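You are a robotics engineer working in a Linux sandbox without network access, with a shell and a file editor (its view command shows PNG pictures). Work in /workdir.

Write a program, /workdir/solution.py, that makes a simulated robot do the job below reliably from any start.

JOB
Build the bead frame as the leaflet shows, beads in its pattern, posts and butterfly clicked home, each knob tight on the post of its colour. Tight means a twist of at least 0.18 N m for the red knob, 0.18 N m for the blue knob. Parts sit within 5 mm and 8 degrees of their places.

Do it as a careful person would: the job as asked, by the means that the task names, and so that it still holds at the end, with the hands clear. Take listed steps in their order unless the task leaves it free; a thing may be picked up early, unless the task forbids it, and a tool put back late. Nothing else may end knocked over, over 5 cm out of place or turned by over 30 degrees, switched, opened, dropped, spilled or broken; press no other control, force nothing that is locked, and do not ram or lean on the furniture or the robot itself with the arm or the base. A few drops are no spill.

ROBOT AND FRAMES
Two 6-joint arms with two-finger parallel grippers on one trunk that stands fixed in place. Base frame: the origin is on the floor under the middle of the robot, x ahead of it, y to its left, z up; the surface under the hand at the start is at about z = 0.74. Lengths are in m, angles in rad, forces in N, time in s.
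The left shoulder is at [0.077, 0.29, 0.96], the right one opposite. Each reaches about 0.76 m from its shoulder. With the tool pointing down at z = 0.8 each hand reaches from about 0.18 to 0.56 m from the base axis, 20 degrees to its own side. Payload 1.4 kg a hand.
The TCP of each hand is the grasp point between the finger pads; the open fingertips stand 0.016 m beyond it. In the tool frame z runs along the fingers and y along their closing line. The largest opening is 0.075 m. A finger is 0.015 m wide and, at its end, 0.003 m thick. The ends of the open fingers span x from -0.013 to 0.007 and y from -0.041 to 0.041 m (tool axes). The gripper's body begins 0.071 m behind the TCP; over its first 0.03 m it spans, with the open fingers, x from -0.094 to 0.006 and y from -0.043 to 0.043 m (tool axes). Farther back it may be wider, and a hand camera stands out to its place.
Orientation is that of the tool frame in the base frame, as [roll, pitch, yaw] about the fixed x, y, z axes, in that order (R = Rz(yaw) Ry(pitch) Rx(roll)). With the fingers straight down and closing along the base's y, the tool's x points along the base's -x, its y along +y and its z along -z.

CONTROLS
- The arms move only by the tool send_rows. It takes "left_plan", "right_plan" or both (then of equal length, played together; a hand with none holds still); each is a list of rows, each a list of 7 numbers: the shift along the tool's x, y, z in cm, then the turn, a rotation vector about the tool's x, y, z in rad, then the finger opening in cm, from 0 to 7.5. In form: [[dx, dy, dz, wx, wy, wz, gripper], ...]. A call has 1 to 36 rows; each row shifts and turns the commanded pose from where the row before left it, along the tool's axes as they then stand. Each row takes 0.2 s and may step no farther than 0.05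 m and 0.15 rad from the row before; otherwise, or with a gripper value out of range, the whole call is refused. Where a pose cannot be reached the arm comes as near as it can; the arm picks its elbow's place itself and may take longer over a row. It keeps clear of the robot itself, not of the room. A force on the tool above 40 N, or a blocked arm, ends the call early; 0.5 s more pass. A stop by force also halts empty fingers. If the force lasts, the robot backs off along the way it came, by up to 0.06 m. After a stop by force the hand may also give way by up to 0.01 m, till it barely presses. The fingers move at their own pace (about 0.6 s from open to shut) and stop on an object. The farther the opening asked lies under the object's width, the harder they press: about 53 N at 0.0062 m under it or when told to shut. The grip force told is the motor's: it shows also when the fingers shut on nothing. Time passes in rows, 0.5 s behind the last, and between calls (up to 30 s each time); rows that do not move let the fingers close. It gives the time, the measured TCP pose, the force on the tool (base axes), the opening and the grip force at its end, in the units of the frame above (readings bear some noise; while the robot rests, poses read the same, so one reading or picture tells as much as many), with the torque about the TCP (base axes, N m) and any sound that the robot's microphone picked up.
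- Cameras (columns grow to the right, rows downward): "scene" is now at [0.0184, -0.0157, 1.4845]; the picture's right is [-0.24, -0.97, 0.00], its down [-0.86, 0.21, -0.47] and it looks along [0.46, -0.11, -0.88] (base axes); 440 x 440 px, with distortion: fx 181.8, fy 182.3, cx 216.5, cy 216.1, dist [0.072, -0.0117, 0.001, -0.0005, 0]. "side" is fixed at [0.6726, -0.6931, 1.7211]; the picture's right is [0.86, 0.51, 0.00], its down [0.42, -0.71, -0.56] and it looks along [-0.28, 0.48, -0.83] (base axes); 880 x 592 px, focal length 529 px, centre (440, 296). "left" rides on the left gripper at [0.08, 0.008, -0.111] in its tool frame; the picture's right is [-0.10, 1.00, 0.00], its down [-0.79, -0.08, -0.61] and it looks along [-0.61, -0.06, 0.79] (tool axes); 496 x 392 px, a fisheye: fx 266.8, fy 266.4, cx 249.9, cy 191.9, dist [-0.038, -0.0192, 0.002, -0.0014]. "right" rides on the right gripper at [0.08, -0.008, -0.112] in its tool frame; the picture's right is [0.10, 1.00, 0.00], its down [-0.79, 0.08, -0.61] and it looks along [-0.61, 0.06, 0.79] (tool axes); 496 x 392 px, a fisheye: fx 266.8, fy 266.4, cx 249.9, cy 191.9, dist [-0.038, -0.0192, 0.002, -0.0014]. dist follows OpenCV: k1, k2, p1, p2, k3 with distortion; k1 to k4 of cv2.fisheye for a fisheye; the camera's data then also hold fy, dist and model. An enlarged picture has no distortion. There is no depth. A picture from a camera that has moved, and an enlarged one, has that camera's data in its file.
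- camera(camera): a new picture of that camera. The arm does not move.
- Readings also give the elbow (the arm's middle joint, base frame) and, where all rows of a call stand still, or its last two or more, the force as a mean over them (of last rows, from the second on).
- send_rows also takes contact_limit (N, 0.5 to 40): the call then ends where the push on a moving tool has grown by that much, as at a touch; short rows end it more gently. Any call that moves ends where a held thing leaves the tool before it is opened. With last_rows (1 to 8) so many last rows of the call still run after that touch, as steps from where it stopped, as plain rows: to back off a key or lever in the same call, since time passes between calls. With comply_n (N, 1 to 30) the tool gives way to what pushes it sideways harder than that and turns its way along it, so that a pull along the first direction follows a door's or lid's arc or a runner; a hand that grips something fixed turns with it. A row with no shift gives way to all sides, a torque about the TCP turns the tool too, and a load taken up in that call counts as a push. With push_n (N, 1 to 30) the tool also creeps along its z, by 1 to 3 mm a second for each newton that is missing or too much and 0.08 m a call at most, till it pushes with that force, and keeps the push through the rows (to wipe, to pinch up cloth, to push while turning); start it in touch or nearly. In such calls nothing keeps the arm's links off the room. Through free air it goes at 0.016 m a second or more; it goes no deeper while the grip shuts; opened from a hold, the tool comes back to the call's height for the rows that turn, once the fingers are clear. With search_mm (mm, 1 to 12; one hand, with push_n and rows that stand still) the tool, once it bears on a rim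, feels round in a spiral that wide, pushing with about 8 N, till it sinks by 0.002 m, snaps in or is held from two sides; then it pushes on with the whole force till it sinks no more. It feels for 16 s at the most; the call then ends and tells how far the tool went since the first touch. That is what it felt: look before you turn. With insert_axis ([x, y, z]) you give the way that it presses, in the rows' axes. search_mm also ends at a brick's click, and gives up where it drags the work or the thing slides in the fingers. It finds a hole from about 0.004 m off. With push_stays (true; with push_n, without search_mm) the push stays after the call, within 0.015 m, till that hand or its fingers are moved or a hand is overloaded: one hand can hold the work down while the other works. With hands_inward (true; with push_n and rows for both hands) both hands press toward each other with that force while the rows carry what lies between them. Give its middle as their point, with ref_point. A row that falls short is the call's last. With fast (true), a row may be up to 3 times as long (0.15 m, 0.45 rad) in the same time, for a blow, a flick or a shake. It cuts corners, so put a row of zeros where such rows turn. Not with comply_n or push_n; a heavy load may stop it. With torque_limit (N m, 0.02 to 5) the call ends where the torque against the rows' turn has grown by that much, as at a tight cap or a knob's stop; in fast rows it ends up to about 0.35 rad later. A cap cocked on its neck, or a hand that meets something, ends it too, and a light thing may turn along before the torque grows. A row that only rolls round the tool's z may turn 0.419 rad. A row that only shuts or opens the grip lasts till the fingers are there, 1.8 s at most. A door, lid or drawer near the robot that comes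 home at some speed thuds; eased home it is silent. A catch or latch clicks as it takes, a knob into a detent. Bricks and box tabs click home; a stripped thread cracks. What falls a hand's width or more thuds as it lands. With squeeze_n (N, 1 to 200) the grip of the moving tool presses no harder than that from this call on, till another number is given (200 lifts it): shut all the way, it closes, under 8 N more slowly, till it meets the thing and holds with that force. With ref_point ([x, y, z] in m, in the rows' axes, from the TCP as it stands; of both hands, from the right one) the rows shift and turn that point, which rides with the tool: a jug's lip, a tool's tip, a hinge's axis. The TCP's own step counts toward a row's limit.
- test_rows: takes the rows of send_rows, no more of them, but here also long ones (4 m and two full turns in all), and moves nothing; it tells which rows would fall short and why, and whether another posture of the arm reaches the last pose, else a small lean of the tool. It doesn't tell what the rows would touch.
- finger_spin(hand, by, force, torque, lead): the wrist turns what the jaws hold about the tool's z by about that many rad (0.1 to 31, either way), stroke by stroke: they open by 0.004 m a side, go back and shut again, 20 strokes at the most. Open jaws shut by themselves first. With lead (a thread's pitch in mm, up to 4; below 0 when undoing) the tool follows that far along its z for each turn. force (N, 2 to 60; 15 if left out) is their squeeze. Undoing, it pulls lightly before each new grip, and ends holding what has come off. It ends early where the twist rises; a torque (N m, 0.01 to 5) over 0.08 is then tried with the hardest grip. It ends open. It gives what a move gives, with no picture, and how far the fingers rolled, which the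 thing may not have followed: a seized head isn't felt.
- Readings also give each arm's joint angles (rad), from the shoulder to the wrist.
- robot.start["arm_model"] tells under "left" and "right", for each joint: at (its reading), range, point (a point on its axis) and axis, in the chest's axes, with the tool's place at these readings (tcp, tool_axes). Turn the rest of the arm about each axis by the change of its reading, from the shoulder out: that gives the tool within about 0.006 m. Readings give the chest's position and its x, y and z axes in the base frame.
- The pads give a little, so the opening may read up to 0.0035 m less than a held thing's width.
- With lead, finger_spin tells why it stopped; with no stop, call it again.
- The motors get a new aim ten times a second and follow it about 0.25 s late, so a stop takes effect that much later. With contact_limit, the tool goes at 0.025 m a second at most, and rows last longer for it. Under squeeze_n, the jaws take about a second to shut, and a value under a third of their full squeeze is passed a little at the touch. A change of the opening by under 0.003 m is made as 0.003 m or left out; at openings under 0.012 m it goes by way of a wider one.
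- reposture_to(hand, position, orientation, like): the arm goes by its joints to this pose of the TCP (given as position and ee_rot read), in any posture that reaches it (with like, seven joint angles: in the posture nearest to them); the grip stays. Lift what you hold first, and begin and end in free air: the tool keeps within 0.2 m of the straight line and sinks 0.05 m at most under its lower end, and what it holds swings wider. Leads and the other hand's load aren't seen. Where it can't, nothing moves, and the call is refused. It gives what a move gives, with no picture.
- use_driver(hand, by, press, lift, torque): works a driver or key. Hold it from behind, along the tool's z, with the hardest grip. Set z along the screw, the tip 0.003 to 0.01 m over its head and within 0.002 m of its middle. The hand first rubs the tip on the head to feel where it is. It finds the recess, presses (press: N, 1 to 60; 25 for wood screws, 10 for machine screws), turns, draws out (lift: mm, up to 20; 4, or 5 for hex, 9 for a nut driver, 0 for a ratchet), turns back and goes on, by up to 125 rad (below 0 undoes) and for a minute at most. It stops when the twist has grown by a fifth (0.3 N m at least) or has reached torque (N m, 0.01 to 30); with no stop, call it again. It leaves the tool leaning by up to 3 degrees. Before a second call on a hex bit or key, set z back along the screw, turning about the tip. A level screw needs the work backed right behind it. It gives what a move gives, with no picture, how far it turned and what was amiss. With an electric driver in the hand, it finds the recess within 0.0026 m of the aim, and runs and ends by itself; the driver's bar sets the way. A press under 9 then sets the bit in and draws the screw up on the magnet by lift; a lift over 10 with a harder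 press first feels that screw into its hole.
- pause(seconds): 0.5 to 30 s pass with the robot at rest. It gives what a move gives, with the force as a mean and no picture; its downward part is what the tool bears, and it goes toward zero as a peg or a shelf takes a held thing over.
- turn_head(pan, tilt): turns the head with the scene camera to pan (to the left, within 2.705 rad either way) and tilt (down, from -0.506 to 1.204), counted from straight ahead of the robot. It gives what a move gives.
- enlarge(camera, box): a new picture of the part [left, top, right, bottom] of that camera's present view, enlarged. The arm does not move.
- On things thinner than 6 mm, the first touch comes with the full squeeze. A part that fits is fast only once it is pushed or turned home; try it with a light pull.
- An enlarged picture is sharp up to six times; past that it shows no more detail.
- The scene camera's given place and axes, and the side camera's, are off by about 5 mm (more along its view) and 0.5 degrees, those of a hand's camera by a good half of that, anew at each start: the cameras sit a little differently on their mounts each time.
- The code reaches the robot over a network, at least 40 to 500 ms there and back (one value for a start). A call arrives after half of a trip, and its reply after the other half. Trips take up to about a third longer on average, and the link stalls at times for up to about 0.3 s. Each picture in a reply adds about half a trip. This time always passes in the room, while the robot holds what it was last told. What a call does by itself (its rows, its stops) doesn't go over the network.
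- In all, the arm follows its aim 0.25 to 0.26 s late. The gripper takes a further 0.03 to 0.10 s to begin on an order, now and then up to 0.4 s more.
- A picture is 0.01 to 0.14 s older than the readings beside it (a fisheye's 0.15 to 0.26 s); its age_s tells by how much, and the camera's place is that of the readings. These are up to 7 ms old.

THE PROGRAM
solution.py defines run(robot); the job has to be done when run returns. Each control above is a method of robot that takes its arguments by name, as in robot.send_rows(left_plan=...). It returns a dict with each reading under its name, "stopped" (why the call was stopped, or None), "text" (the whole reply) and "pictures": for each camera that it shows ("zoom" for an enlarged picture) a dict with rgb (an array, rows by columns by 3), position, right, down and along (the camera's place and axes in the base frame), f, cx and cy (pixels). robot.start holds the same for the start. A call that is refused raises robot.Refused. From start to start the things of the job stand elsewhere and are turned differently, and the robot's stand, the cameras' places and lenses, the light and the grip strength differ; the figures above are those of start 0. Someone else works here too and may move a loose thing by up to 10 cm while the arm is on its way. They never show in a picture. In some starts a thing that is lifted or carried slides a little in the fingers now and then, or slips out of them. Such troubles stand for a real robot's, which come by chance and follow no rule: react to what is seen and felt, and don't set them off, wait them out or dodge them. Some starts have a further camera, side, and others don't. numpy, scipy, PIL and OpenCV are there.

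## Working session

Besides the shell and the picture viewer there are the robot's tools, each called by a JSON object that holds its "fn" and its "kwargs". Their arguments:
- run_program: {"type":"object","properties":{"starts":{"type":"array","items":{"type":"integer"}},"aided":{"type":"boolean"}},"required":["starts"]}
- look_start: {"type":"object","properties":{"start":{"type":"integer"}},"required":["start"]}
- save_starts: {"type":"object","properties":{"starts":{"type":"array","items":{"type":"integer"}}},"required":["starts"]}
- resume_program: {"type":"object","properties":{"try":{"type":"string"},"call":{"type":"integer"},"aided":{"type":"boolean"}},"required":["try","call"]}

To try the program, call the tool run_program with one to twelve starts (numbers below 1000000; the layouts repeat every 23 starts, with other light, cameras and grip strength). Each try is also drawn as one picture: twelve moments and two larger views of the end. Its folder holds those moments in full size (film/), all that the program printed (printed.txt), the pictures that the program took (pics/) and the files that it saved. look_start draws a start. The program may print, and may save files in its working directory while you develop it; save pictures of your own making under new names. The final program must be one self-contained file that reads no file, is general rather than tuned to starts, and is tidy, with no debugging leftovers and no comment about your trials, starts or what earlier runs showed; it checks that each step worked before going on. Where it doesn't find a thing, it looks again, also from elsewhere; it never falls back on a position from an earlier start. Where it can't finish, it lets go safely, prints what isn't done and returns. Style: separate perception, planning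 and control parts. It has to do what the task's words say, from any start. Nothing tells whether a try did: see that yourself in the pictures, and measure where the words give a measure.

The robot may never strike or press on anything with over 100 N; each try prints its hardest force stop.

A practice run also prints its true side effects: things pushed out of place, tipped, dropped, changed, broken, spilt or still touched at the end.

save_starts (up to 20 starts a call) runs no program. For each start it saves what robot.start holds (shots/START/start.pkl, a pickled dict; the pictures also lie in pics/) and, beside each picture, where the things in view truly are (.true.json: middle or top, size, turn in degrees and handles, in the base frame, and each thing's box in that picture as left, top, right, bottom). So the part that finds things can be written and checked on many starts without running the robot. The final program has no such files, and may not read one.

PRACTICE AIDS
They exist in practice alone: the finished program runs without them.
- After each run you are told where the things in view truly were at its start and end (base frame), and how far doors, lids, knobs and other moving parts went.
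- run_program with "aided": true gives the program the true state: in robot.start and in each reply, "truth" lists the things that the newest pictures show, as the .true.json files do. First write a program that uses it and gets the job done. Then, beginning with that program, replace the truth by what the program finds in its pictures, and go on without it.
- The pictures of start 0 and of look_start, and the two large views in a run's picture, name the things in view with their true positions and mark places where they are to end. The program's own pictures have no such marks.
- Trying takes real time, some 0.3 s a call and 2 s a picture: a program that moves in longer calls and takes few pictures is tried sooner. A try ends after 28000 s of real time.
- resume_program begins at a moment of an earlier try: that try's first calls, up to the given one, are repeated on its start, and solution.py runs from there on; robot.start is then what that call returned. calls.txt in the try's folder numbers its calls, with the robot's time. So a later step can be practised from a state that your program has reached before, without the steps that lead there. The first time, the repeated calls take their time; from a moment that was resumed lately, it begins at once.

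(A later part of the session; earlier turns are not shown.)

{"fn": "run_program", "kwargs": {"starts": [158,169,171,154,185,186,187,188,189,193,195,196]}}

```text
start 158: the program ran to its end; ended at 1868 s after 1458 calls; force stops 0; side effects: none; picture: runs/048_start158/film.png
truly, at the start (base frame, m): frame base middle [0.5, -0.005, 0.762], turned -90.0 degrees; wooden rod middle [0.607, 0.411, 0.827], turned 171.0 degrees; wooden rod middle [0.597, 0.347, 0.827], turned 171.0 degrees; wooden rod middle [0.588, 0.282, 0.827], turned 171.0 degrees; ball bead middle [0.451, 0.318, 0.757], turned 86.0 degrees; ball bead middle [0.364, -0.069, 0.757], turned 80.0 degrees; ball bead middle [0.387, 0.459, 0.757], turned 127.0 degrees; cube bead middle [0.355, 0.159, 0.757], turned -163.0 degrees; cube bead middle [0.499, 0.494, 0.757], turned 139.0 degrees; cube bead middle [0.378, 0.019, 0.757], turned -82.0 degrees; drum bead middle [0.326, 0.246, 0.757], turned -24.0 degrees; drum bead middle [0.413, 0.246, 0.757], turned 10.0 degrees; drum bead middle [0.495, 0.212, 0.757], turned -67.0 degrees; top rail middle [0.313, -0.279, 0.754], turned -81.0 degrees; red post middle [0.663, -0.277, 0.843], turned -94.0 degrees; red knob middle [0.523, -0.234, 0.75], turned 169.0 degrees
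truly, at the end (base frame, m): frame base middle [0.34, 0.0, 0.762], turned -89.0 degrees; wooden rod middle [0.341, -0.064, 0.842], turned 39.0 degrees; wooden rod middle [0.34, 0.0, 0.842], turned 35.0 degrees; wooden rod middle [0.339, 0.064, 0.842], turned 34.0 degrees; ball bead middle [0.338, 0.065, 0.801], turned 83.0 degrees; ball bead middle [0.341, -0.065, 0.871], turned 71.0 degrees; ball bead middle [0.34, 0.0, 0.836], turned -81.0 degrees; cube bead middle [0.34, -0.064, 0.836], turned -89.0 degrees; cube bead middle [0.339, 0.064, 0.871], turned -179.0 degrees; cube bead middle [0.339, 0.0, 0.801], turned -89.0 degrees; drum bead middle [0.341, 0.0, 0.871], turned -65.0 degrees; drum bead middle [0.34, 0.063, 0.836], turned 13.0 degrees; drum bead middle [0.342, -0.064, 0.801], turned -98.0 degrees; top rail middle [0.34, 0.001, 0.926], turned 91.0 degrees; red post middle [0.338, 0.135, 0.858], turned -90.0 degrees; red knob middle [0.338, 0.135, 0.951], turned -6.0 degrees
The bead frame is built.

start 169: the program ran to its end; ended at 1872 s after 1488 calls; force stops 0; side effects: none; picture: runs/048_start169/film.png
truly, at the start (base frame, m): frame base middle [0.299, -0.36, 0.762], turned 93.0 degrees; wooden rod middle [0.466, 0.005, 0.827], turned -176.0 degrees; wooden rod middle [0.471, -0.059, 0.827], turned -176.0 degrees; wooden rod middle [0.475, -0.124, 0.827], turned -176.0 degrees; ball bead middle [0.26, -0.123, 0.757], turned -52.0 degrees; ball bead middle [0.513, -0.278, 0.757], turned 117.0 degrees; ball bead middle [0.337, 0.171, 0.757], turned 170.0 degrees; cube bead middle [0.328, -0.105, 0.757], turned 174.0 degrees; cube bead middle [0.659, -0.036, 0.757], turned 119.0 degrees; cube bead middle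 [0.39, -0.101, 0.757], turned 32.0 degrees; drum bead middle [0.372, 0.0, 0.757], turned 141.0 degrees; drum bead middle [0.673, 0.053, 0.757], turned 166.0 degrees; drum bead middle [0.239, 0.104, 0.757], turned -49.0 degrees; top rail middle [0.24, -0.727, 0.754], turned 104.0 degrees; red post middle [0.448, -0.649, 0.843], turned -83.0 degrees; red knob middle [0.528, -0.4, 0.75], turned 86.0 degrees
truly, at the end (base frame, m): frame base middle [0.333, -0.337, 0.762], turned 89.0 degrees; wooden rod middle [0.334, -0.273, 0.842], turned 145.0 degrees; wooden rod middle [0.333, -0.337, 0.842], turned 125.0 degrees; wooden rod middle [0.332, -0.401, 0.842], turned 144.0 degrees; ball bead middle [0.333, -0.4, 0.801], turned 172.0 degrees; ball bead middle [0.334, -0.272, 0.871], turned 149.0 degrees; ball bead middle [0.334, -0.336, 0.836], turned -17.0 degrees; cube bead middle [0.333, -0.273, 0.836], turned 89.0 degrees; cube bead middle [0.332, -0.401, 0.871], turned 89.0 degrees; cube bead middle [0.333, -0.338, 0.801], turned 91.0 degrees; drum bead middle [0.334, -0.274, 0.801], turned 107.0 degrees; drum bead middle [0.333, -0.338, 0.871], turned 61.0 degrees; drum bead middle [0.332, -0.401, 0.836], turned 174.0 degrees; top rail middle [0.333, -0.338, 0.926], turned 89.0 degrees; red post middle [0.331, -0.472, 0.858], turned -1.0 degrees; red knob middle [0.331, -0.472, 0.951], turned 128.0 degrees
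The bead frame is built.

start 171: the program ran to its end; ended at 1595 s after 1313 calls; force stops 0; side effects: none; picture: runs/048_start171/film.png
truly, at the start (base frame, m): frame base middle [0.479, -0.146, 0.762], turned -93.0 degrees; wooden rod middle [0.451, 0.241, 0.827], turned -171.0 degrees; wooden rod middle [0.461, 0.177, 0.827], turned -171.0 degrees; wooden rod middle [0.472, 0.113, 0.827], turned -171.0 degrees; ball bead middle [0.346, 0.067, 0.757], turned 172.0 degrees; ball bead middle [0.347, 0.319, 0.757], turned -75.0 degrees; ball bead middle [0.241, 0.111, 0.757], turned 87.0 degrees; cube bead middle [0.267, 0.006, 0.757], turned -138.0 degrees; cube bead middle [0.421, 0.35, 0.757], turned -49.0 degrees; cube bead middle [0.327, 0.159, 0.757], turned 106.0 degrees; drum bead middle [0.322, -0.087, 0.757], turned -134.0 degrees; drum bead middle [0.252, 0.275, 0.757], turned 118.0 degrees; drum bead middle [0.242, 0.2, 0.757], turned -115.0 degrees; top rail middle [0.297, -0.394, 0.754], turned -85.0 degrees; red post middle [0.481, -0.444, 0.843], turned -91.0 degrees; red knob middle [0.574, -0.514, 0.75], turned 59.0 degrees
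truly, at the end (base frame, m): frame base middle [0.296, -0.33, 0.762], turned -96.0 degrees; wooden rod middle [0.29, -0.393, 0.842], turned -179.0 degrees; wooden rod middle [0.297, -0.33, 0.842], turned 52.0 degrees; wooden rod middle [0.304, -0.266, 0.842], turned 50.0 degrees; ball bead middle [0.304, -0.266, 0.801], turned 101.0 degrees; ball bead middle [0.29, -0.393, 0.871], turned -95.0 degrees; ball bead middle [0.296, -0.33, 0.836], turned 173.0 degrees; cube bead middle [0.291, -0.393, 0.836], turned 83.0 degrees; cube bead middle [0.303, -0.265, 0.871], turned -95.0 degrees; cube bead middle [0.297, -0.329, 0.801], turned -96.0 degrees; drum bead middle [0.289, -0.393, 0.801], turned 25.0 degrees; drum bead middle [0.304, -0.265, 0.836], turned -169.0 degrees; drum bead middle [0.298, -0.33, 0.871], turned -34.0 degrees; top rail middle [0.297, -0.329, 0.926], turned -96.0 degrees; red post middle [0.311, -0.195, 0.858], turned -6.0 degrees; red knob middle [0.311, -0.195, 0.951], turned -103.0 degrees
Giving up: the same step has failed again and again.
Not built in: blue knob, butterfly.

start 154: the program ran to its end; ended at 2017 s after 1539 calls; force stops 0; side effects: none; picture: runs/048_start154/film.png
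truly, at the start (base frame, m): frame base middle [0.512, -0.074, 0.762], turned -89.0 degrees; wooden rod middle [0.639, 0.3, 0.827], turned -166.0 degrees; wooden rod middle [0.655, 0.237, 0.827], turned -166.0 degrees; wooden rod middle [0.671, 0.174, 0.827], turned -166.0 degrees; ball bead middle [0.381, -0.043, 0.757], turned -124.0 degrees; ball bead middle [0.358, 0.122, 0.757], turned 154.0 degrees; ball bead middle [0.312, 0.383, 0.757], turned 15.0 degrees; cube bead middle [0.546, 0.296, 0.757], turned -76.0 degrees; cube bead middle [0.479, 0.436, 0.757], turned -129.0 degrees; cube bead middle [0.3, -0.08, 0.757], turned 113.0 degrees; drum bead middle [0.537, 0.195, 0.757], turned 123.0 degrees; drum bead middle [0.305, 0.009, 0.757], turned 164.0 degrees; drum bead middle [0.394, 0.324, 0.757], turned -62.0 degrees; top rail middle [0.313, -0.419, 0.754], turned 105.0 degrees; red post middle [0.451, -0.384, 0.843], turned -86.0 degrees; red knob middle [0.299, -0.15, 0.75], turned -140.0 degrees
truly, at the end (base frame, m): frame base middle [0.349, 0.048, 0.762], turned -88.0 degrees; wooden rod middle [0.347, 0.112, 0.842], turned 72.0 degrees; wooden rod middle [0.349, 0.048, 0.842], turned 95.0 degrees; wooden rod middle [0.351, -0.016, 0.842], turned 136.0 degrees; ball bead middle [0.35, -0.016, 0.871], turned 99.0 degrees; ball bead middle [0.35, 0.048, 0.836], turned -25.0 degrees; ball bead middle [0.347, 0.111, 0.801], turned 126.0 degrees; cube bead middle [0.351, -0.015, 0.836], turned -89.0 degrees; cube bead middle [0.346, 0.113, 0.871], turned -88.0 degrees; cube bead middle [0.349, 0.047, 0.801], turned -178.0 degrees; drum bead middle [0.35, -0.016, 0.801], turned 69.0 degrees; drum bead middle [0.349, 0.048, 0.871], turned -154.0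 degrees; drum bead middle [0.346, 0.112, 0.836], turned 51.0 degrees; top rail middle [0.349, 0.049, 0.926], turned -88.0 degrees; red post middle [0.345, 0.183, 0.858], turned 2.0 degrees; red knob middle [0.345, 0.183, 0.951], turned 83.0 degrees
The bead frame is built.

start 185: the program ran to its end; ended at 1971 s after 1680 calls; force stops 0; side effects: none; picture: runs/048_start185/film.png
truly, at the start (base frame, m): frame base middle [0.53, -0.114, 0.762], turned 82.0 degrees; wooden rod middle [0.591, 0.268, 0.827], turned -176.0 degrees; wooden rod middle [0.595, 0.203, 0.827], turned -176.0 degrees; wooden rod middle [0.599, 0.138, 0.827], turned -176.0 degrees; ball bead middle [0.501, 0.338, 0.757], turned -65.0 degrees; ball bead middle [0.511, 0.15, 0.757], turned 37.0 degrees; ball bead middle [0.316, 0.402, 0.757], turned 58.0 degrees; cube bead middle [0.309, 0.036, 0.757], turned 39.0 degrees; cube bead middle [0.327, 0.259, 0.757], turned -159.0 degrees; cube bead middle [0.307, 0.143, 0.757], turned -140.0 degrees; drum bead middle [0.333, -0.132, 0.757], turned 73.0 degrees; drum bead middle [0.758, 0.271, 0.757], turned 165.0 degrees; drum bead middle [0.405, 0.326, 0.757], turned 107.0 degrees; top rail middle [0.368, -0.516, 0.754], turned 78.0 degrees; red post middle [0.638, -0.368, 0.843], turned -108.0 degrees; red knob middle [0.375, -0.223, 0.75], turned -75.0 degrees
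truly, at the end (base frame, m): frame base middle [0.366, 0.009, 0.762], turned 89.0 degrees; wooden rod middle [0.365, -0.055, 0.842], turned 76.0 degrees; wooden rod middle [0.365, 0.009, 0.842], turned -169.0 degrees; wooden rod middle [0.366, 0.073, 0.842], turned -150.0 degrees; ball bead middle [0.365, 0.01, 0.836], turned -49.0 degrees; ball bead middle [0.364, -0.054, 0.801], turned 43.0 degrees; ball bead middle [0.366, 0.072, 0.871], turned 22.0 degrees; cube bead middle [0.364, -0.054, 0.871], turned 89.0 degrees; cube bead middle [0.366, 0.074, 0.836], turned 89.0 degrees; cube bead middle [0.365, 0.01, 0.801], turned 179.0 degrees; drum bead middle [0.366, 0.073, 0.801], turned 43.0 degrees; drum bead middle [0.364, 0.01, 0.871], turned 173.0 degrees; drum bead middle [0.364, -0.055, 0.836], turned 148.0 degrees; top rail middle [0.365, 0.009, 0.926], turned -91.0 degrees; red post middle [0.364, -0.126, 0.858], turned -91.0 degrees; red knob middle [0.364, -0.126, 0.951], turned -140.0 degrees
The bead frame is built.

start 186: the program ran to its end; ended at 1482 s after 1277 calls; force stops 0; side effects: none; picture: runs/048_start186/film.png
truly, at the start (base frame, m): frame base middle [0.397, -0.229, 0.762], turned -3.0 degrees; wooden rod middle [0.515, 0.044, 0.827], turned -170.0 degrees; wooden rod middle [0.526, -0.02, 0.827], turned -170.0 degrees; wooden rod middle [0.537, -0.084, 0.827], turned -170.0 degrees; ball bead middle [0.323, -0.059, 0.757], turned -130.0 degrees; ball bead middle [0.241, -0.101, 0.757], turned -122.0 degrees; ball bead middle [0.425, 0.229, 0.757], turned -168.0 degrees; cube bead middle [0.254, 0.199, 0.757], turned -141.0 degrees; cube bead middle [0.563, 0.207, 0.757], turned 59.0 degrees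; cube bead middle [0.43, 0.056, 0.757], turned -93.0 degrees; drum bead middle [0.421, 0.116, 0.757], turned 86.0 degrees; drum bead middle [0.317, 0.091, 0.757], turned -46.0 degrees; drum bead middle [0.343, 0.193, 0.757], turned -90.0 degrees; top rail middle [0.288, -0.575, 0.754], turned -73.0 degrees; red post middle [0.429, -0.578, 0.843], turned -75.0 degrees; red knob middle [0.48, -0.386, 0.75], turned 78.0 degrees
truly, at the end (base frame, m): frame base middle [0.371, -0.305, 0.762], turned -91.0 degrees; wooden rod middle [0.37, -0.369, 0.842], turned 176.0 degrees; wooden rod middle [0.372, -0.305, 0.842], turned -166.0 degrees; wooden rod middle [0.373, -0.241, 0.842], turned 158.0 degrees; ball bead middle [0.372, -0.241, 0.801], turned 170.0 degrees; ball bead middle [0.372, -0.304, 0.836], turned 148.0 degrees; ball bead middle [0.371, -0.369, 0.871], turned 177.0 degrees; cube bead middle [0.369, -0.368, 0.836], turned 180.0 degrees; cube bead middle [0.373, -0.242, 0.871], turned 0.0 degrees; cube bead middle [0.371, -0.305, 0.801], turned 178.0 degrees; drum bead middle [0.373, -0.241, 0.836], turned -38.0 degrees; drum bead middle [0.37, -0.37, 0.801], turned 143.0 degrees; drum bead middle [0.372, -0.304, 0.871], turned 138.0 degrees; top rail middle [0.371, -0.305, 0.926], turned -91.0 degrees; red post middle [0.374, -0.17, 0.858], turned -1.0 degrees; red knob middle [0.374, -0.17, 0.951], turned 44.0 degrees
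The bead frame is built.

start 187: the program ran to its end; ended at 2022 s after 1624 calls; force stops 0; side effects: none; picture: runs/048_start187/film.png
truly, at the start (base frame, m): frame base middle [0.488, -0.017, 0.762], turned 98.0 degrees; wooden rod middle [0.668, 0.381, 0.827], turned -153.0 degrees; wooden rod middle [0.697, 0.324, 0.827], turned -153.0 degrees; wooden rod middle [0.727, 0.266, 0.827], turned -153.0 degrees; ball bead middle [0.326, 0.005, 0.757], turned -149.0 degrees; ball bead middle [0.451, 0.473, 0.757], turned 8.0 degrees; ball bead middle [0.435, 0.389, 0.757], turned 85.0 degrees; cube bead middle [0.52, 0.416, 0.757], turned 6.0 degrees; cube bead middle [0.351, 0.266, 0.757], turned 168.0 degrees; cube bead middle [0.3, -0.088, 0.757], turned -104.0 degrees; drum bead middle [0.298, 0.173, 0.757], turned -86.0 degrees; drum bead middle [0.414, 0.302, 0.757], turned -174.0 degrees; drum bead middle [0.379, 0.497, 0.757], turned -129.0 degrees; top rail middle [0.345, -0.296, 0.754], turned -91.0 degrees; red post middle [0.555, -0.284, 0.843], turned -106.0 degrees; red knob middle [0.267, -0.169, 0.75], turned 67.0 degrees
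truly, at the end (base frame, m): frame base middle [0.342, 0.285, 0.762], turned 89.0 degrees; wooden rod middle [0.341, 0.221, 0.842], turned -95.0 degrees; wooden rod middle [0.342, 0.285, 0.842], turned 136.0 degrees; wooden rod middle [0.344, 0.349, 0.842], turned 154.0 degrees; ball bead middle [0.342, 0.286, 0.836], turned -60.0 degrees; ball bead middle [0.34, 0.221, 0.801], turned -147.0 degrees; ball bead middle [0.344, 0.35, 0.871], turned -53.0 degrees; cube bead middle [0.34, 0.22, 0.871], turned 89.0 degrees; cube bead middle [0.342, 0.285, 0.801], turned -91.0 degrees; cube bead middle [0.343, 0.349, 0.836], turned -2.0 degrees; drum bead middle [0.345, 0.349, 0.801], turned 31.0 degrees; drum bead middle [0.343, 0.285, 0.871], turned -95.0 degrees; drum bead middle [0.34, 0.22, 0.836], turned -122.0 degrees; top rail middle [0.342, 0.284, 0.926], turned -91.0 degrees; red post middle [0.339, 0.15, 0.858], turned -1.0 degrees; red knob middle [0.339, 0.15, 0.951], turned 84.0 degrees
The bead frame is built.

start 188: the program ran to its end; ended at 2056 s after 1562 calls; force stops 0; side effects: none; picture: runs/048_start188/film.png
truly, at the start (base frame, m): frame base middle [0.51, -0.037, 0.762], turned 104.0 degrees; wooden rod middle [0.544, 0.338, 0.827], turned 174.0 degrees; wooden rod middle [0.537, 0.273, 0.827], turned 174.0 degrees; wooden rod middle [0.53, 0.209, 0.827], turned 174.0 degrees; ball bead middle [0.277, 0.05, 0.757], turned -77.0 degrees; ball bead middle [0.399, 0.215, 0.757], turned -15.0 degrees; ball bead middle [0.311, 0.293, 0.757], turned -34.0 degrees; cube bead middle [0.285, 0.115, 0.757], turned 180.0 degrees; cube bead middle [0.415, 0.307, 0.757], turned -39.0 degrees; cube bead middle [0.305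, -0.021, 0.757], turned 146.0 degrees; drum bead middle [0.547, 0.484, 0.757], turned 35.0 degrees; drum bead middle [0.447, 0.442, 0.757], turned -147.0 degrees; drum bead middle [0.758, 0.368, 0.757], turned -14.0 degrees; top rail middle [0.35, -0.389, 0.754], turned 91.0 degrees; red post middle [0.55, -0.282, 0.843], turned -83.0 degrees; red knob middle [0.465, -0.509, 0.75], turned -16.0 degrees
truly, at the end (base frame, m): frame base middle [0.346, 0.007, 0.762], turned 80.0 degrees; wooden rod middle [0.356, 0.07, 0.842], turned -161.0 degrees; wooden rod middle [0.335, -0.056, 0.842], turned 114.0 degrees; wooden rod middle [0.346, 0.007, 0.842], turned -178.0 degrees; ball bead middle [0.346, 0.006, 0.836], turned -36.0 degrees; ball bead middle [0.356, 0.071, 0.871], turned 21.0 degrees; ball bead middle [0.336, -0.056, 0.801], turned -171.0 degrees; cube bead middle [0.346, 0.007, 0.801], turned -9.0 degrees; cube bead middle [0.334, -0.057, 0.871], turned -100.0 degrees; cube bead middle [0.356, 0.071, 0.836], turned -11.0 degrees; drum bead middle [0.335, -0.056, 0.836], turned -102.0 degrees; drum bead middle [0.357, 0.071, 0.801], turned -169.0 degrees; drum bead middle [0.345, 0.006, 0.871], turned -48.0 degrees; top rail middle [0.346, 0.007, 0.926], turned -100.0 degrees; red post middle [0.323, -0.126, 0.858], turned -9.0 degrees; red knob middle [0.323, -0.126, 0.951], turned -72.0 degrees
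The bead frame is built.

start 189: the program ran to its end; ended at 2019 s after 1485 calls; force stops 0; side effects: none; picture: runs/048_start189/film.png
truly, at the start (base frame, m): frame base middle [0.5, -0.155, 0.762], turned -90.0 degrees; wooden rod middle [0.524, 0.215, 0.827], turned -176.0 degrees; wooden rod middle [0.528, 0.151, 0.827], turned -176.0 degrees; wooden rod middle [0.533, 0.086, 0.827], turned -176.0 degrees; ball bead middle [0.366, 0.024, 0.757], turned -60.0 degrees; ball bead middle [0.3, -0.244, 0.757], turned 114.0 degrees; ball bead middle [0.441, 0.234, 0.757], turned 67.0 degrees; cube bead middle [0.386, 0.092, 0.757], turned -115.0 degrees; cube bead middle [0.336, 0.268, 0.757], turned -137.0 degrees; cube bead middle [0.62, -0.172, 0.757], turned 94.0 degrees; drum bead middle [0.331, 0.351, 0.757], turned -168.0 degrees; drum bead middle [0.374, -0.051, 0.757], turned -147.0 degrees; drum bead middle [0.613, 0.233, 0.757], turned 16.0 degrees; top rail middle [0.426, -0.564, 0.754], turned 86.0 degrees; red post middle [0.518, -0.455, 0.843], turned -65.0 degrees; red knob middle [0.701, -0.45, 0.75], turned 111.0 degrees
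truly, at the end (base frame, m): frame base middle [0.361, 0.003, 0.762], turned -90.0 degrees; wooden rod middle [0.361, 0.067, 0.842], turned -173.0 degrees; wooden rod middle [0.361, 0.003, 0.842], turned 164.0 degrees; wooden rod middle [0.361, -0.061, 0.842], turned -166.0 degrees; ball bead middle [0.361, 0.067, 0.801], turned 51.0 degrees; ball bead middle [0.361, -0.06, 0.871], turned 62.0 degrees; ball bead middle [0.361, 0.004, 0.836], turned 85.0 degrees; cube bead middle [0.361, 0.002, 0.801], turned 0.0 degrees; cube bead middle [0.361, 0.066, 0.871], turned -90.0 degrees; cube bead middle [0.36, -0.061, 0.836], turned 180.0 degrees; drum bead middle [0.361, 0.002, 0.871], turned 86.0 degrees; drum bead middle [0.361, 0.066, 0.836], turned -109.0 degrees; drum bead middle [0.361, -0.062, 0.801], turned 11.0 degrees; top rail middle [0.36, 0.003, 0.926], turned -90.0 degrees; red post middle [0.36, 0.138, 0.858], turned 1.0 degrees; red knob middle [0.36, 0.138, 0.951], turned -139.0 degrees
The bead frame is built.

start 193: the program ran to its end; ended at 1632 s after 1489 calls; force stops 0; side effects: none; picture: runs/048_start193/film.png
truly, at the start (base frame, m): frame base middle [0.533, -0.158, 0.762], turned -92.0 degrees; wooden rod middle [0.566, 0.207, 0.827], turned 176.0 degrees; wooden rod middle [0.562, 0.143, 0.827], turned 176.0 degrees; wooden rod middle [0.558, 0.078, 0.827], turned 176.0 degrees; ball bead middle [0.466, 0.215, 0.757], turned 95.0 degrees; ball bead middle [0.4, -0.011, 0.757], turned 23.0 degrees; ball bead middle [0.32, -0.087, 0.757], turned -142.0 degrees; cube bead middle [0.341, 0.242, 0.757], turned 69.0 degrees; cube bead middle [0.451, 0.099, 0.757], turned -60.0 degrees; cube bead middle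 [0.754, 0.15, 0.757], turned 131.0 degrees; drum bead middle [0.382, 0.177, 0.757], turned -179.0 degrees; drum bead middle [0.367, 0.099, 0.757], turned 168.0 degrees; drum bead middle [0.412, 0.322, 0.757], turned -15.0 degrees; top rail middle [0.351, -0.381, 0.754], turned -100.0 degrees; red post middle [0.469, -0.461, 0.843], turned -85.0 degrees; red knob middle [0.52, -0.394, 0.75], turned 86.0 degrees
truly, at the end (base frame, m): frame base middle [0.339, 0.005, 0.762], turned -89.0 degrees; wooden rod middle [0.338, 0.069, 0.842], turned 57.0 degrees; wooden rod middle [0.339, 0.005, 0.842], turned -168.0 degrees; wooden rod middle [0.34, -0.059, 0.842], turned 170.0 degrees; ball bead middle [0.34, -0.06, 0.871], turned -12.0 degrees; ball bead middle [0.339, 0.005, 0.836], turned 142.0 degrees; ball bead middle [0.339, 0.069, 0.801], turned -30.0 degrees; cube bead middle [0.341, -0.059, 0.836], turned 2.0 degrees; cube bead middle [0.339, 0.004, 0.801], turned -89.0 degrees; cube bead middle [0.339, 0.07, 0.871], turned 89.0 degrees; drum bead middle [0.339, -0.059, 0.801], turned -160.0 degrees; drum bead middle [0.34, 0.005, 0.871], turned -161.0 degrees; drum bead middle [0.339, 0.069, 0.836], turned 153.0 degrees; top rail middle [0.339, 0.006, 0.926], turned 91.0 degrees; red post middle [0.337, 0.14, 0.858], turned 1.0 degrees; red knob middle [0.337, 0.14, 0.951], turned 36.0 degrees
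The bead frame is built.

start 195: the program ran to its end; ended at 2011 s after 1690 calls; force stops 0; side effects: none; picture: runs/048_start195/film.png
truly, at the start (base frame, m): frame base middle [0.52, -0.086, 0.762], turned -96.0 degrees; wooden rod middle [0.574, 0.303, 0.827], turned 177.0 degrees; wooden rod middle [0.571, 0.238, 0.827], turned 177.0 degrees; wooden rod middle [0.568, 0.173, 0.827], turned 177.0 degrees; ball bead middle [0.44, 0.357, 0.757], turned -124.0 degrees; ball bead middle [0.367, 0.057, 0.757], turned 78.0 degrees; ball bead middle [0.47, 0.198, 0.757], turned -95.0 degrees; cube bead middle [0.371, -0.043, 0.757], turned 163.0 degrees; cube bead middle [0.395, 0.439, 0.757], turned 154.0 degrees; cube bead middle [0.283, -0.106, 0.757], turned -13.0 degrees; drum bead middle [0.383, -0.149, 0.757], turned 107.0 degrees; drum bead middle [0.394, 0.274, 0.757], turned -32.0 degrees; drum bead middle [0.737, 0.282, 0.757], turned -85.0 degrees; top rail middle [0.34, -0.472, 0.754], turned -69.0 degrees; red post middle [0.48, -0.4, 0.843], turned -68.0 degrees; red knob middle [0.771, -0.416, 0.75], turned -33.0 degrees
truly, at the end (base frame, m): frame base middle [0.349, 0.018, 0.762], turned -89.0 degrees; wooden rod middle [0.349, 0.018, 0.842], turned -158.0 degrees; wooden rod middle [0.348, 0.082, 0.842], turned 57.0 degrees; wooden rod middle [0.349, -0.046, 0.842], turned 168.0 degrees; ball bead middle [0.349, -0.046, 0.871], turned 79.0 degrees; ball bead middle [0.348, 0.081, 0.801], turned -60.0 degrees; ball bead middle [0.348, 0.019, 0.836], turned -95.0 degrees; cube bead middle [0.348, 0.017, 0.801], turned 91.0 degrees; cube bead middle [0.348, 0.081, 0.871], turned 90.0 degrees; cube bead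 middle [0.349, -0.046, 0.836], turned 0.0 degrees; drum bead middle [0.348, 0.081, 0.836], turned -14.0 degrees; drum bead middle [0.35, -0.045, 0.801], turned -95.0 degrees; drum bead middle [0.348, 0.019, 0.871], turned -87.0 degrees; top rail middle [0.349, 0.019, 0.926], turned 90.0 degrees; red post middle [0.348, 0.153, 0.858], turned 1.0 degrees; red knob middle [0.348, 0.153, 0.951], turned -77.0 degrees
The bead frame is built.

start 196: the program ran to its end; ended at 1812 s after 1499 calls; force stops 0; side effects: none; picture: runs/048_start196/film.png
truly, at the start (base frame, m): frame base middle [0.437, -0.207, 0.762], turned 15.0 degrees; wooden rod middle [0.58, 0.185, 0.827], turned 180.0 degrees; wooden rod middle [0.58, 0.12, 0.827], turned 180.0 degrees; wooden rod middle [0.58, 0.055, 0.827], turned 180.0 degrees; ball bead middle [0.299, 0.271, 0.757], turned 118.0 degrees; ball bead middle [0.482, 0.024, 0.757], turned -126.0 degrees; ball bead middle [0.726, 0.202, 0.757], turned 31.0 degrees; cube bead middle [0.41, 0.138, 0.757], turned -124.0 degrees; cube bead middle [0.427, 0.223, 0.757], turned 11.0 degrees; cube bead middle [0.315, 0.092, 0.757], turned -54.0 degrees; drum bead middle [0.408, 0.051, 0.757], turned 156.0 degrees; drum bead middle [0.385, 0.295, 0.757], turned 108.0 degrees; drum bead middle [0.493, 0.282, 0.757], turned -111.0 degrees; top rail middle [0.364, -0.551, 0.754], turned -89.0 degrees; red post middle [0.591, -0.386, 0.843], turned -103.0 degrees; red knob middle [0.439, -0.535, 0.75], turned -18.0 degrees
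truly, at the end (base frame, m): frame base middle [0.358, -0.029, 0.762], turned 94.0 degrees; wooden rod middle [0.363, -0.093, 0.842], turned 172.0 degrees; wooden rod middle [0.359, -0.029, 0.842], turned -165.0 degrees; wooden rod middle [0.354, 0.035, 0.842], turned -120.0 degrees; ball bead middle [0.359, -0.028, 0.836], turned 107.0 degrees; ball bead middle [0.363, -0.092, 0.801], turned -73.0 degrees; ball bead middle [0.355, 0.035, 0.871], turned -39.0 degrees; cube bead middle [0.358, -0.029, 0.801], turned -86.0 degrees; cube bead middle [0.355, 0.034, 0.836], turned 94.0 degrees; cube bead middle [0.362, -0.092, 0.871], turned -86.0 degrees; drum bead middle [0.363, -0.092, 0.836], turned 15.0 degrees; drum bead middle [0.359, -0.028, 0.871], turned 127.0 degrees; drum bead middle [0.355, 0.034, 0.801], turned -110.0 degrees; top rail middle [0.359, -0.029, 0.926], turned 94.0 degrees; red post middle [0.367, -0.164, 0.858], turned 4.0 degrees; red knob middle [0.367, -0.164, 0.951], turned 163.0 degrees
The bead frame is built.
```

```bash
cd /workdir; ls runs | tail -15; grep -h "PRINT\|rake\|press_home\|reclaim\|LEARNED\|SLID\|Trace\|Error" runs/048_start171/log.txt | cut -c1-220 | head -80
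```

```text
047_start168
047_start169
047_start171
048_start154
048_start158
048_start169
048_start171
048_start185
048_start186
048_start187
048_start188
048_start189
048_start193
048_start195
048_start196
[1218 1456s] PRINT Trouble: the blue knob is not to be seen on its stud.
[1228 1464s] reclaim blue knob
[1240 1495s] PRINT Trouble: the blue knob is not to be seen on its stud.
[1250 1500s] reclaim blue knob
[1287 1565s] rake_into_reach blue knob
[1287 1565s] PRINT Trouble: no blue knob is within reach.
[1297 1576s] rake_into_reach blue knob
[1297 1576s] PRINT Trouble: no blue knob is within reach.
[1305 1576s] rake_into_reach blue knob
[1305 1576s] PRINT Trouble: no blue knob is within reach.
[1313 1576s] rake_into_reach blue knob
[1313 1576s] PRINT Trouble: no blue knob is within reach.
[1313 1576s] PRINT Giving up: the same step has failed again and again.
[1313 1576s] PRINT Not built in: blue knob, butterfly.
```

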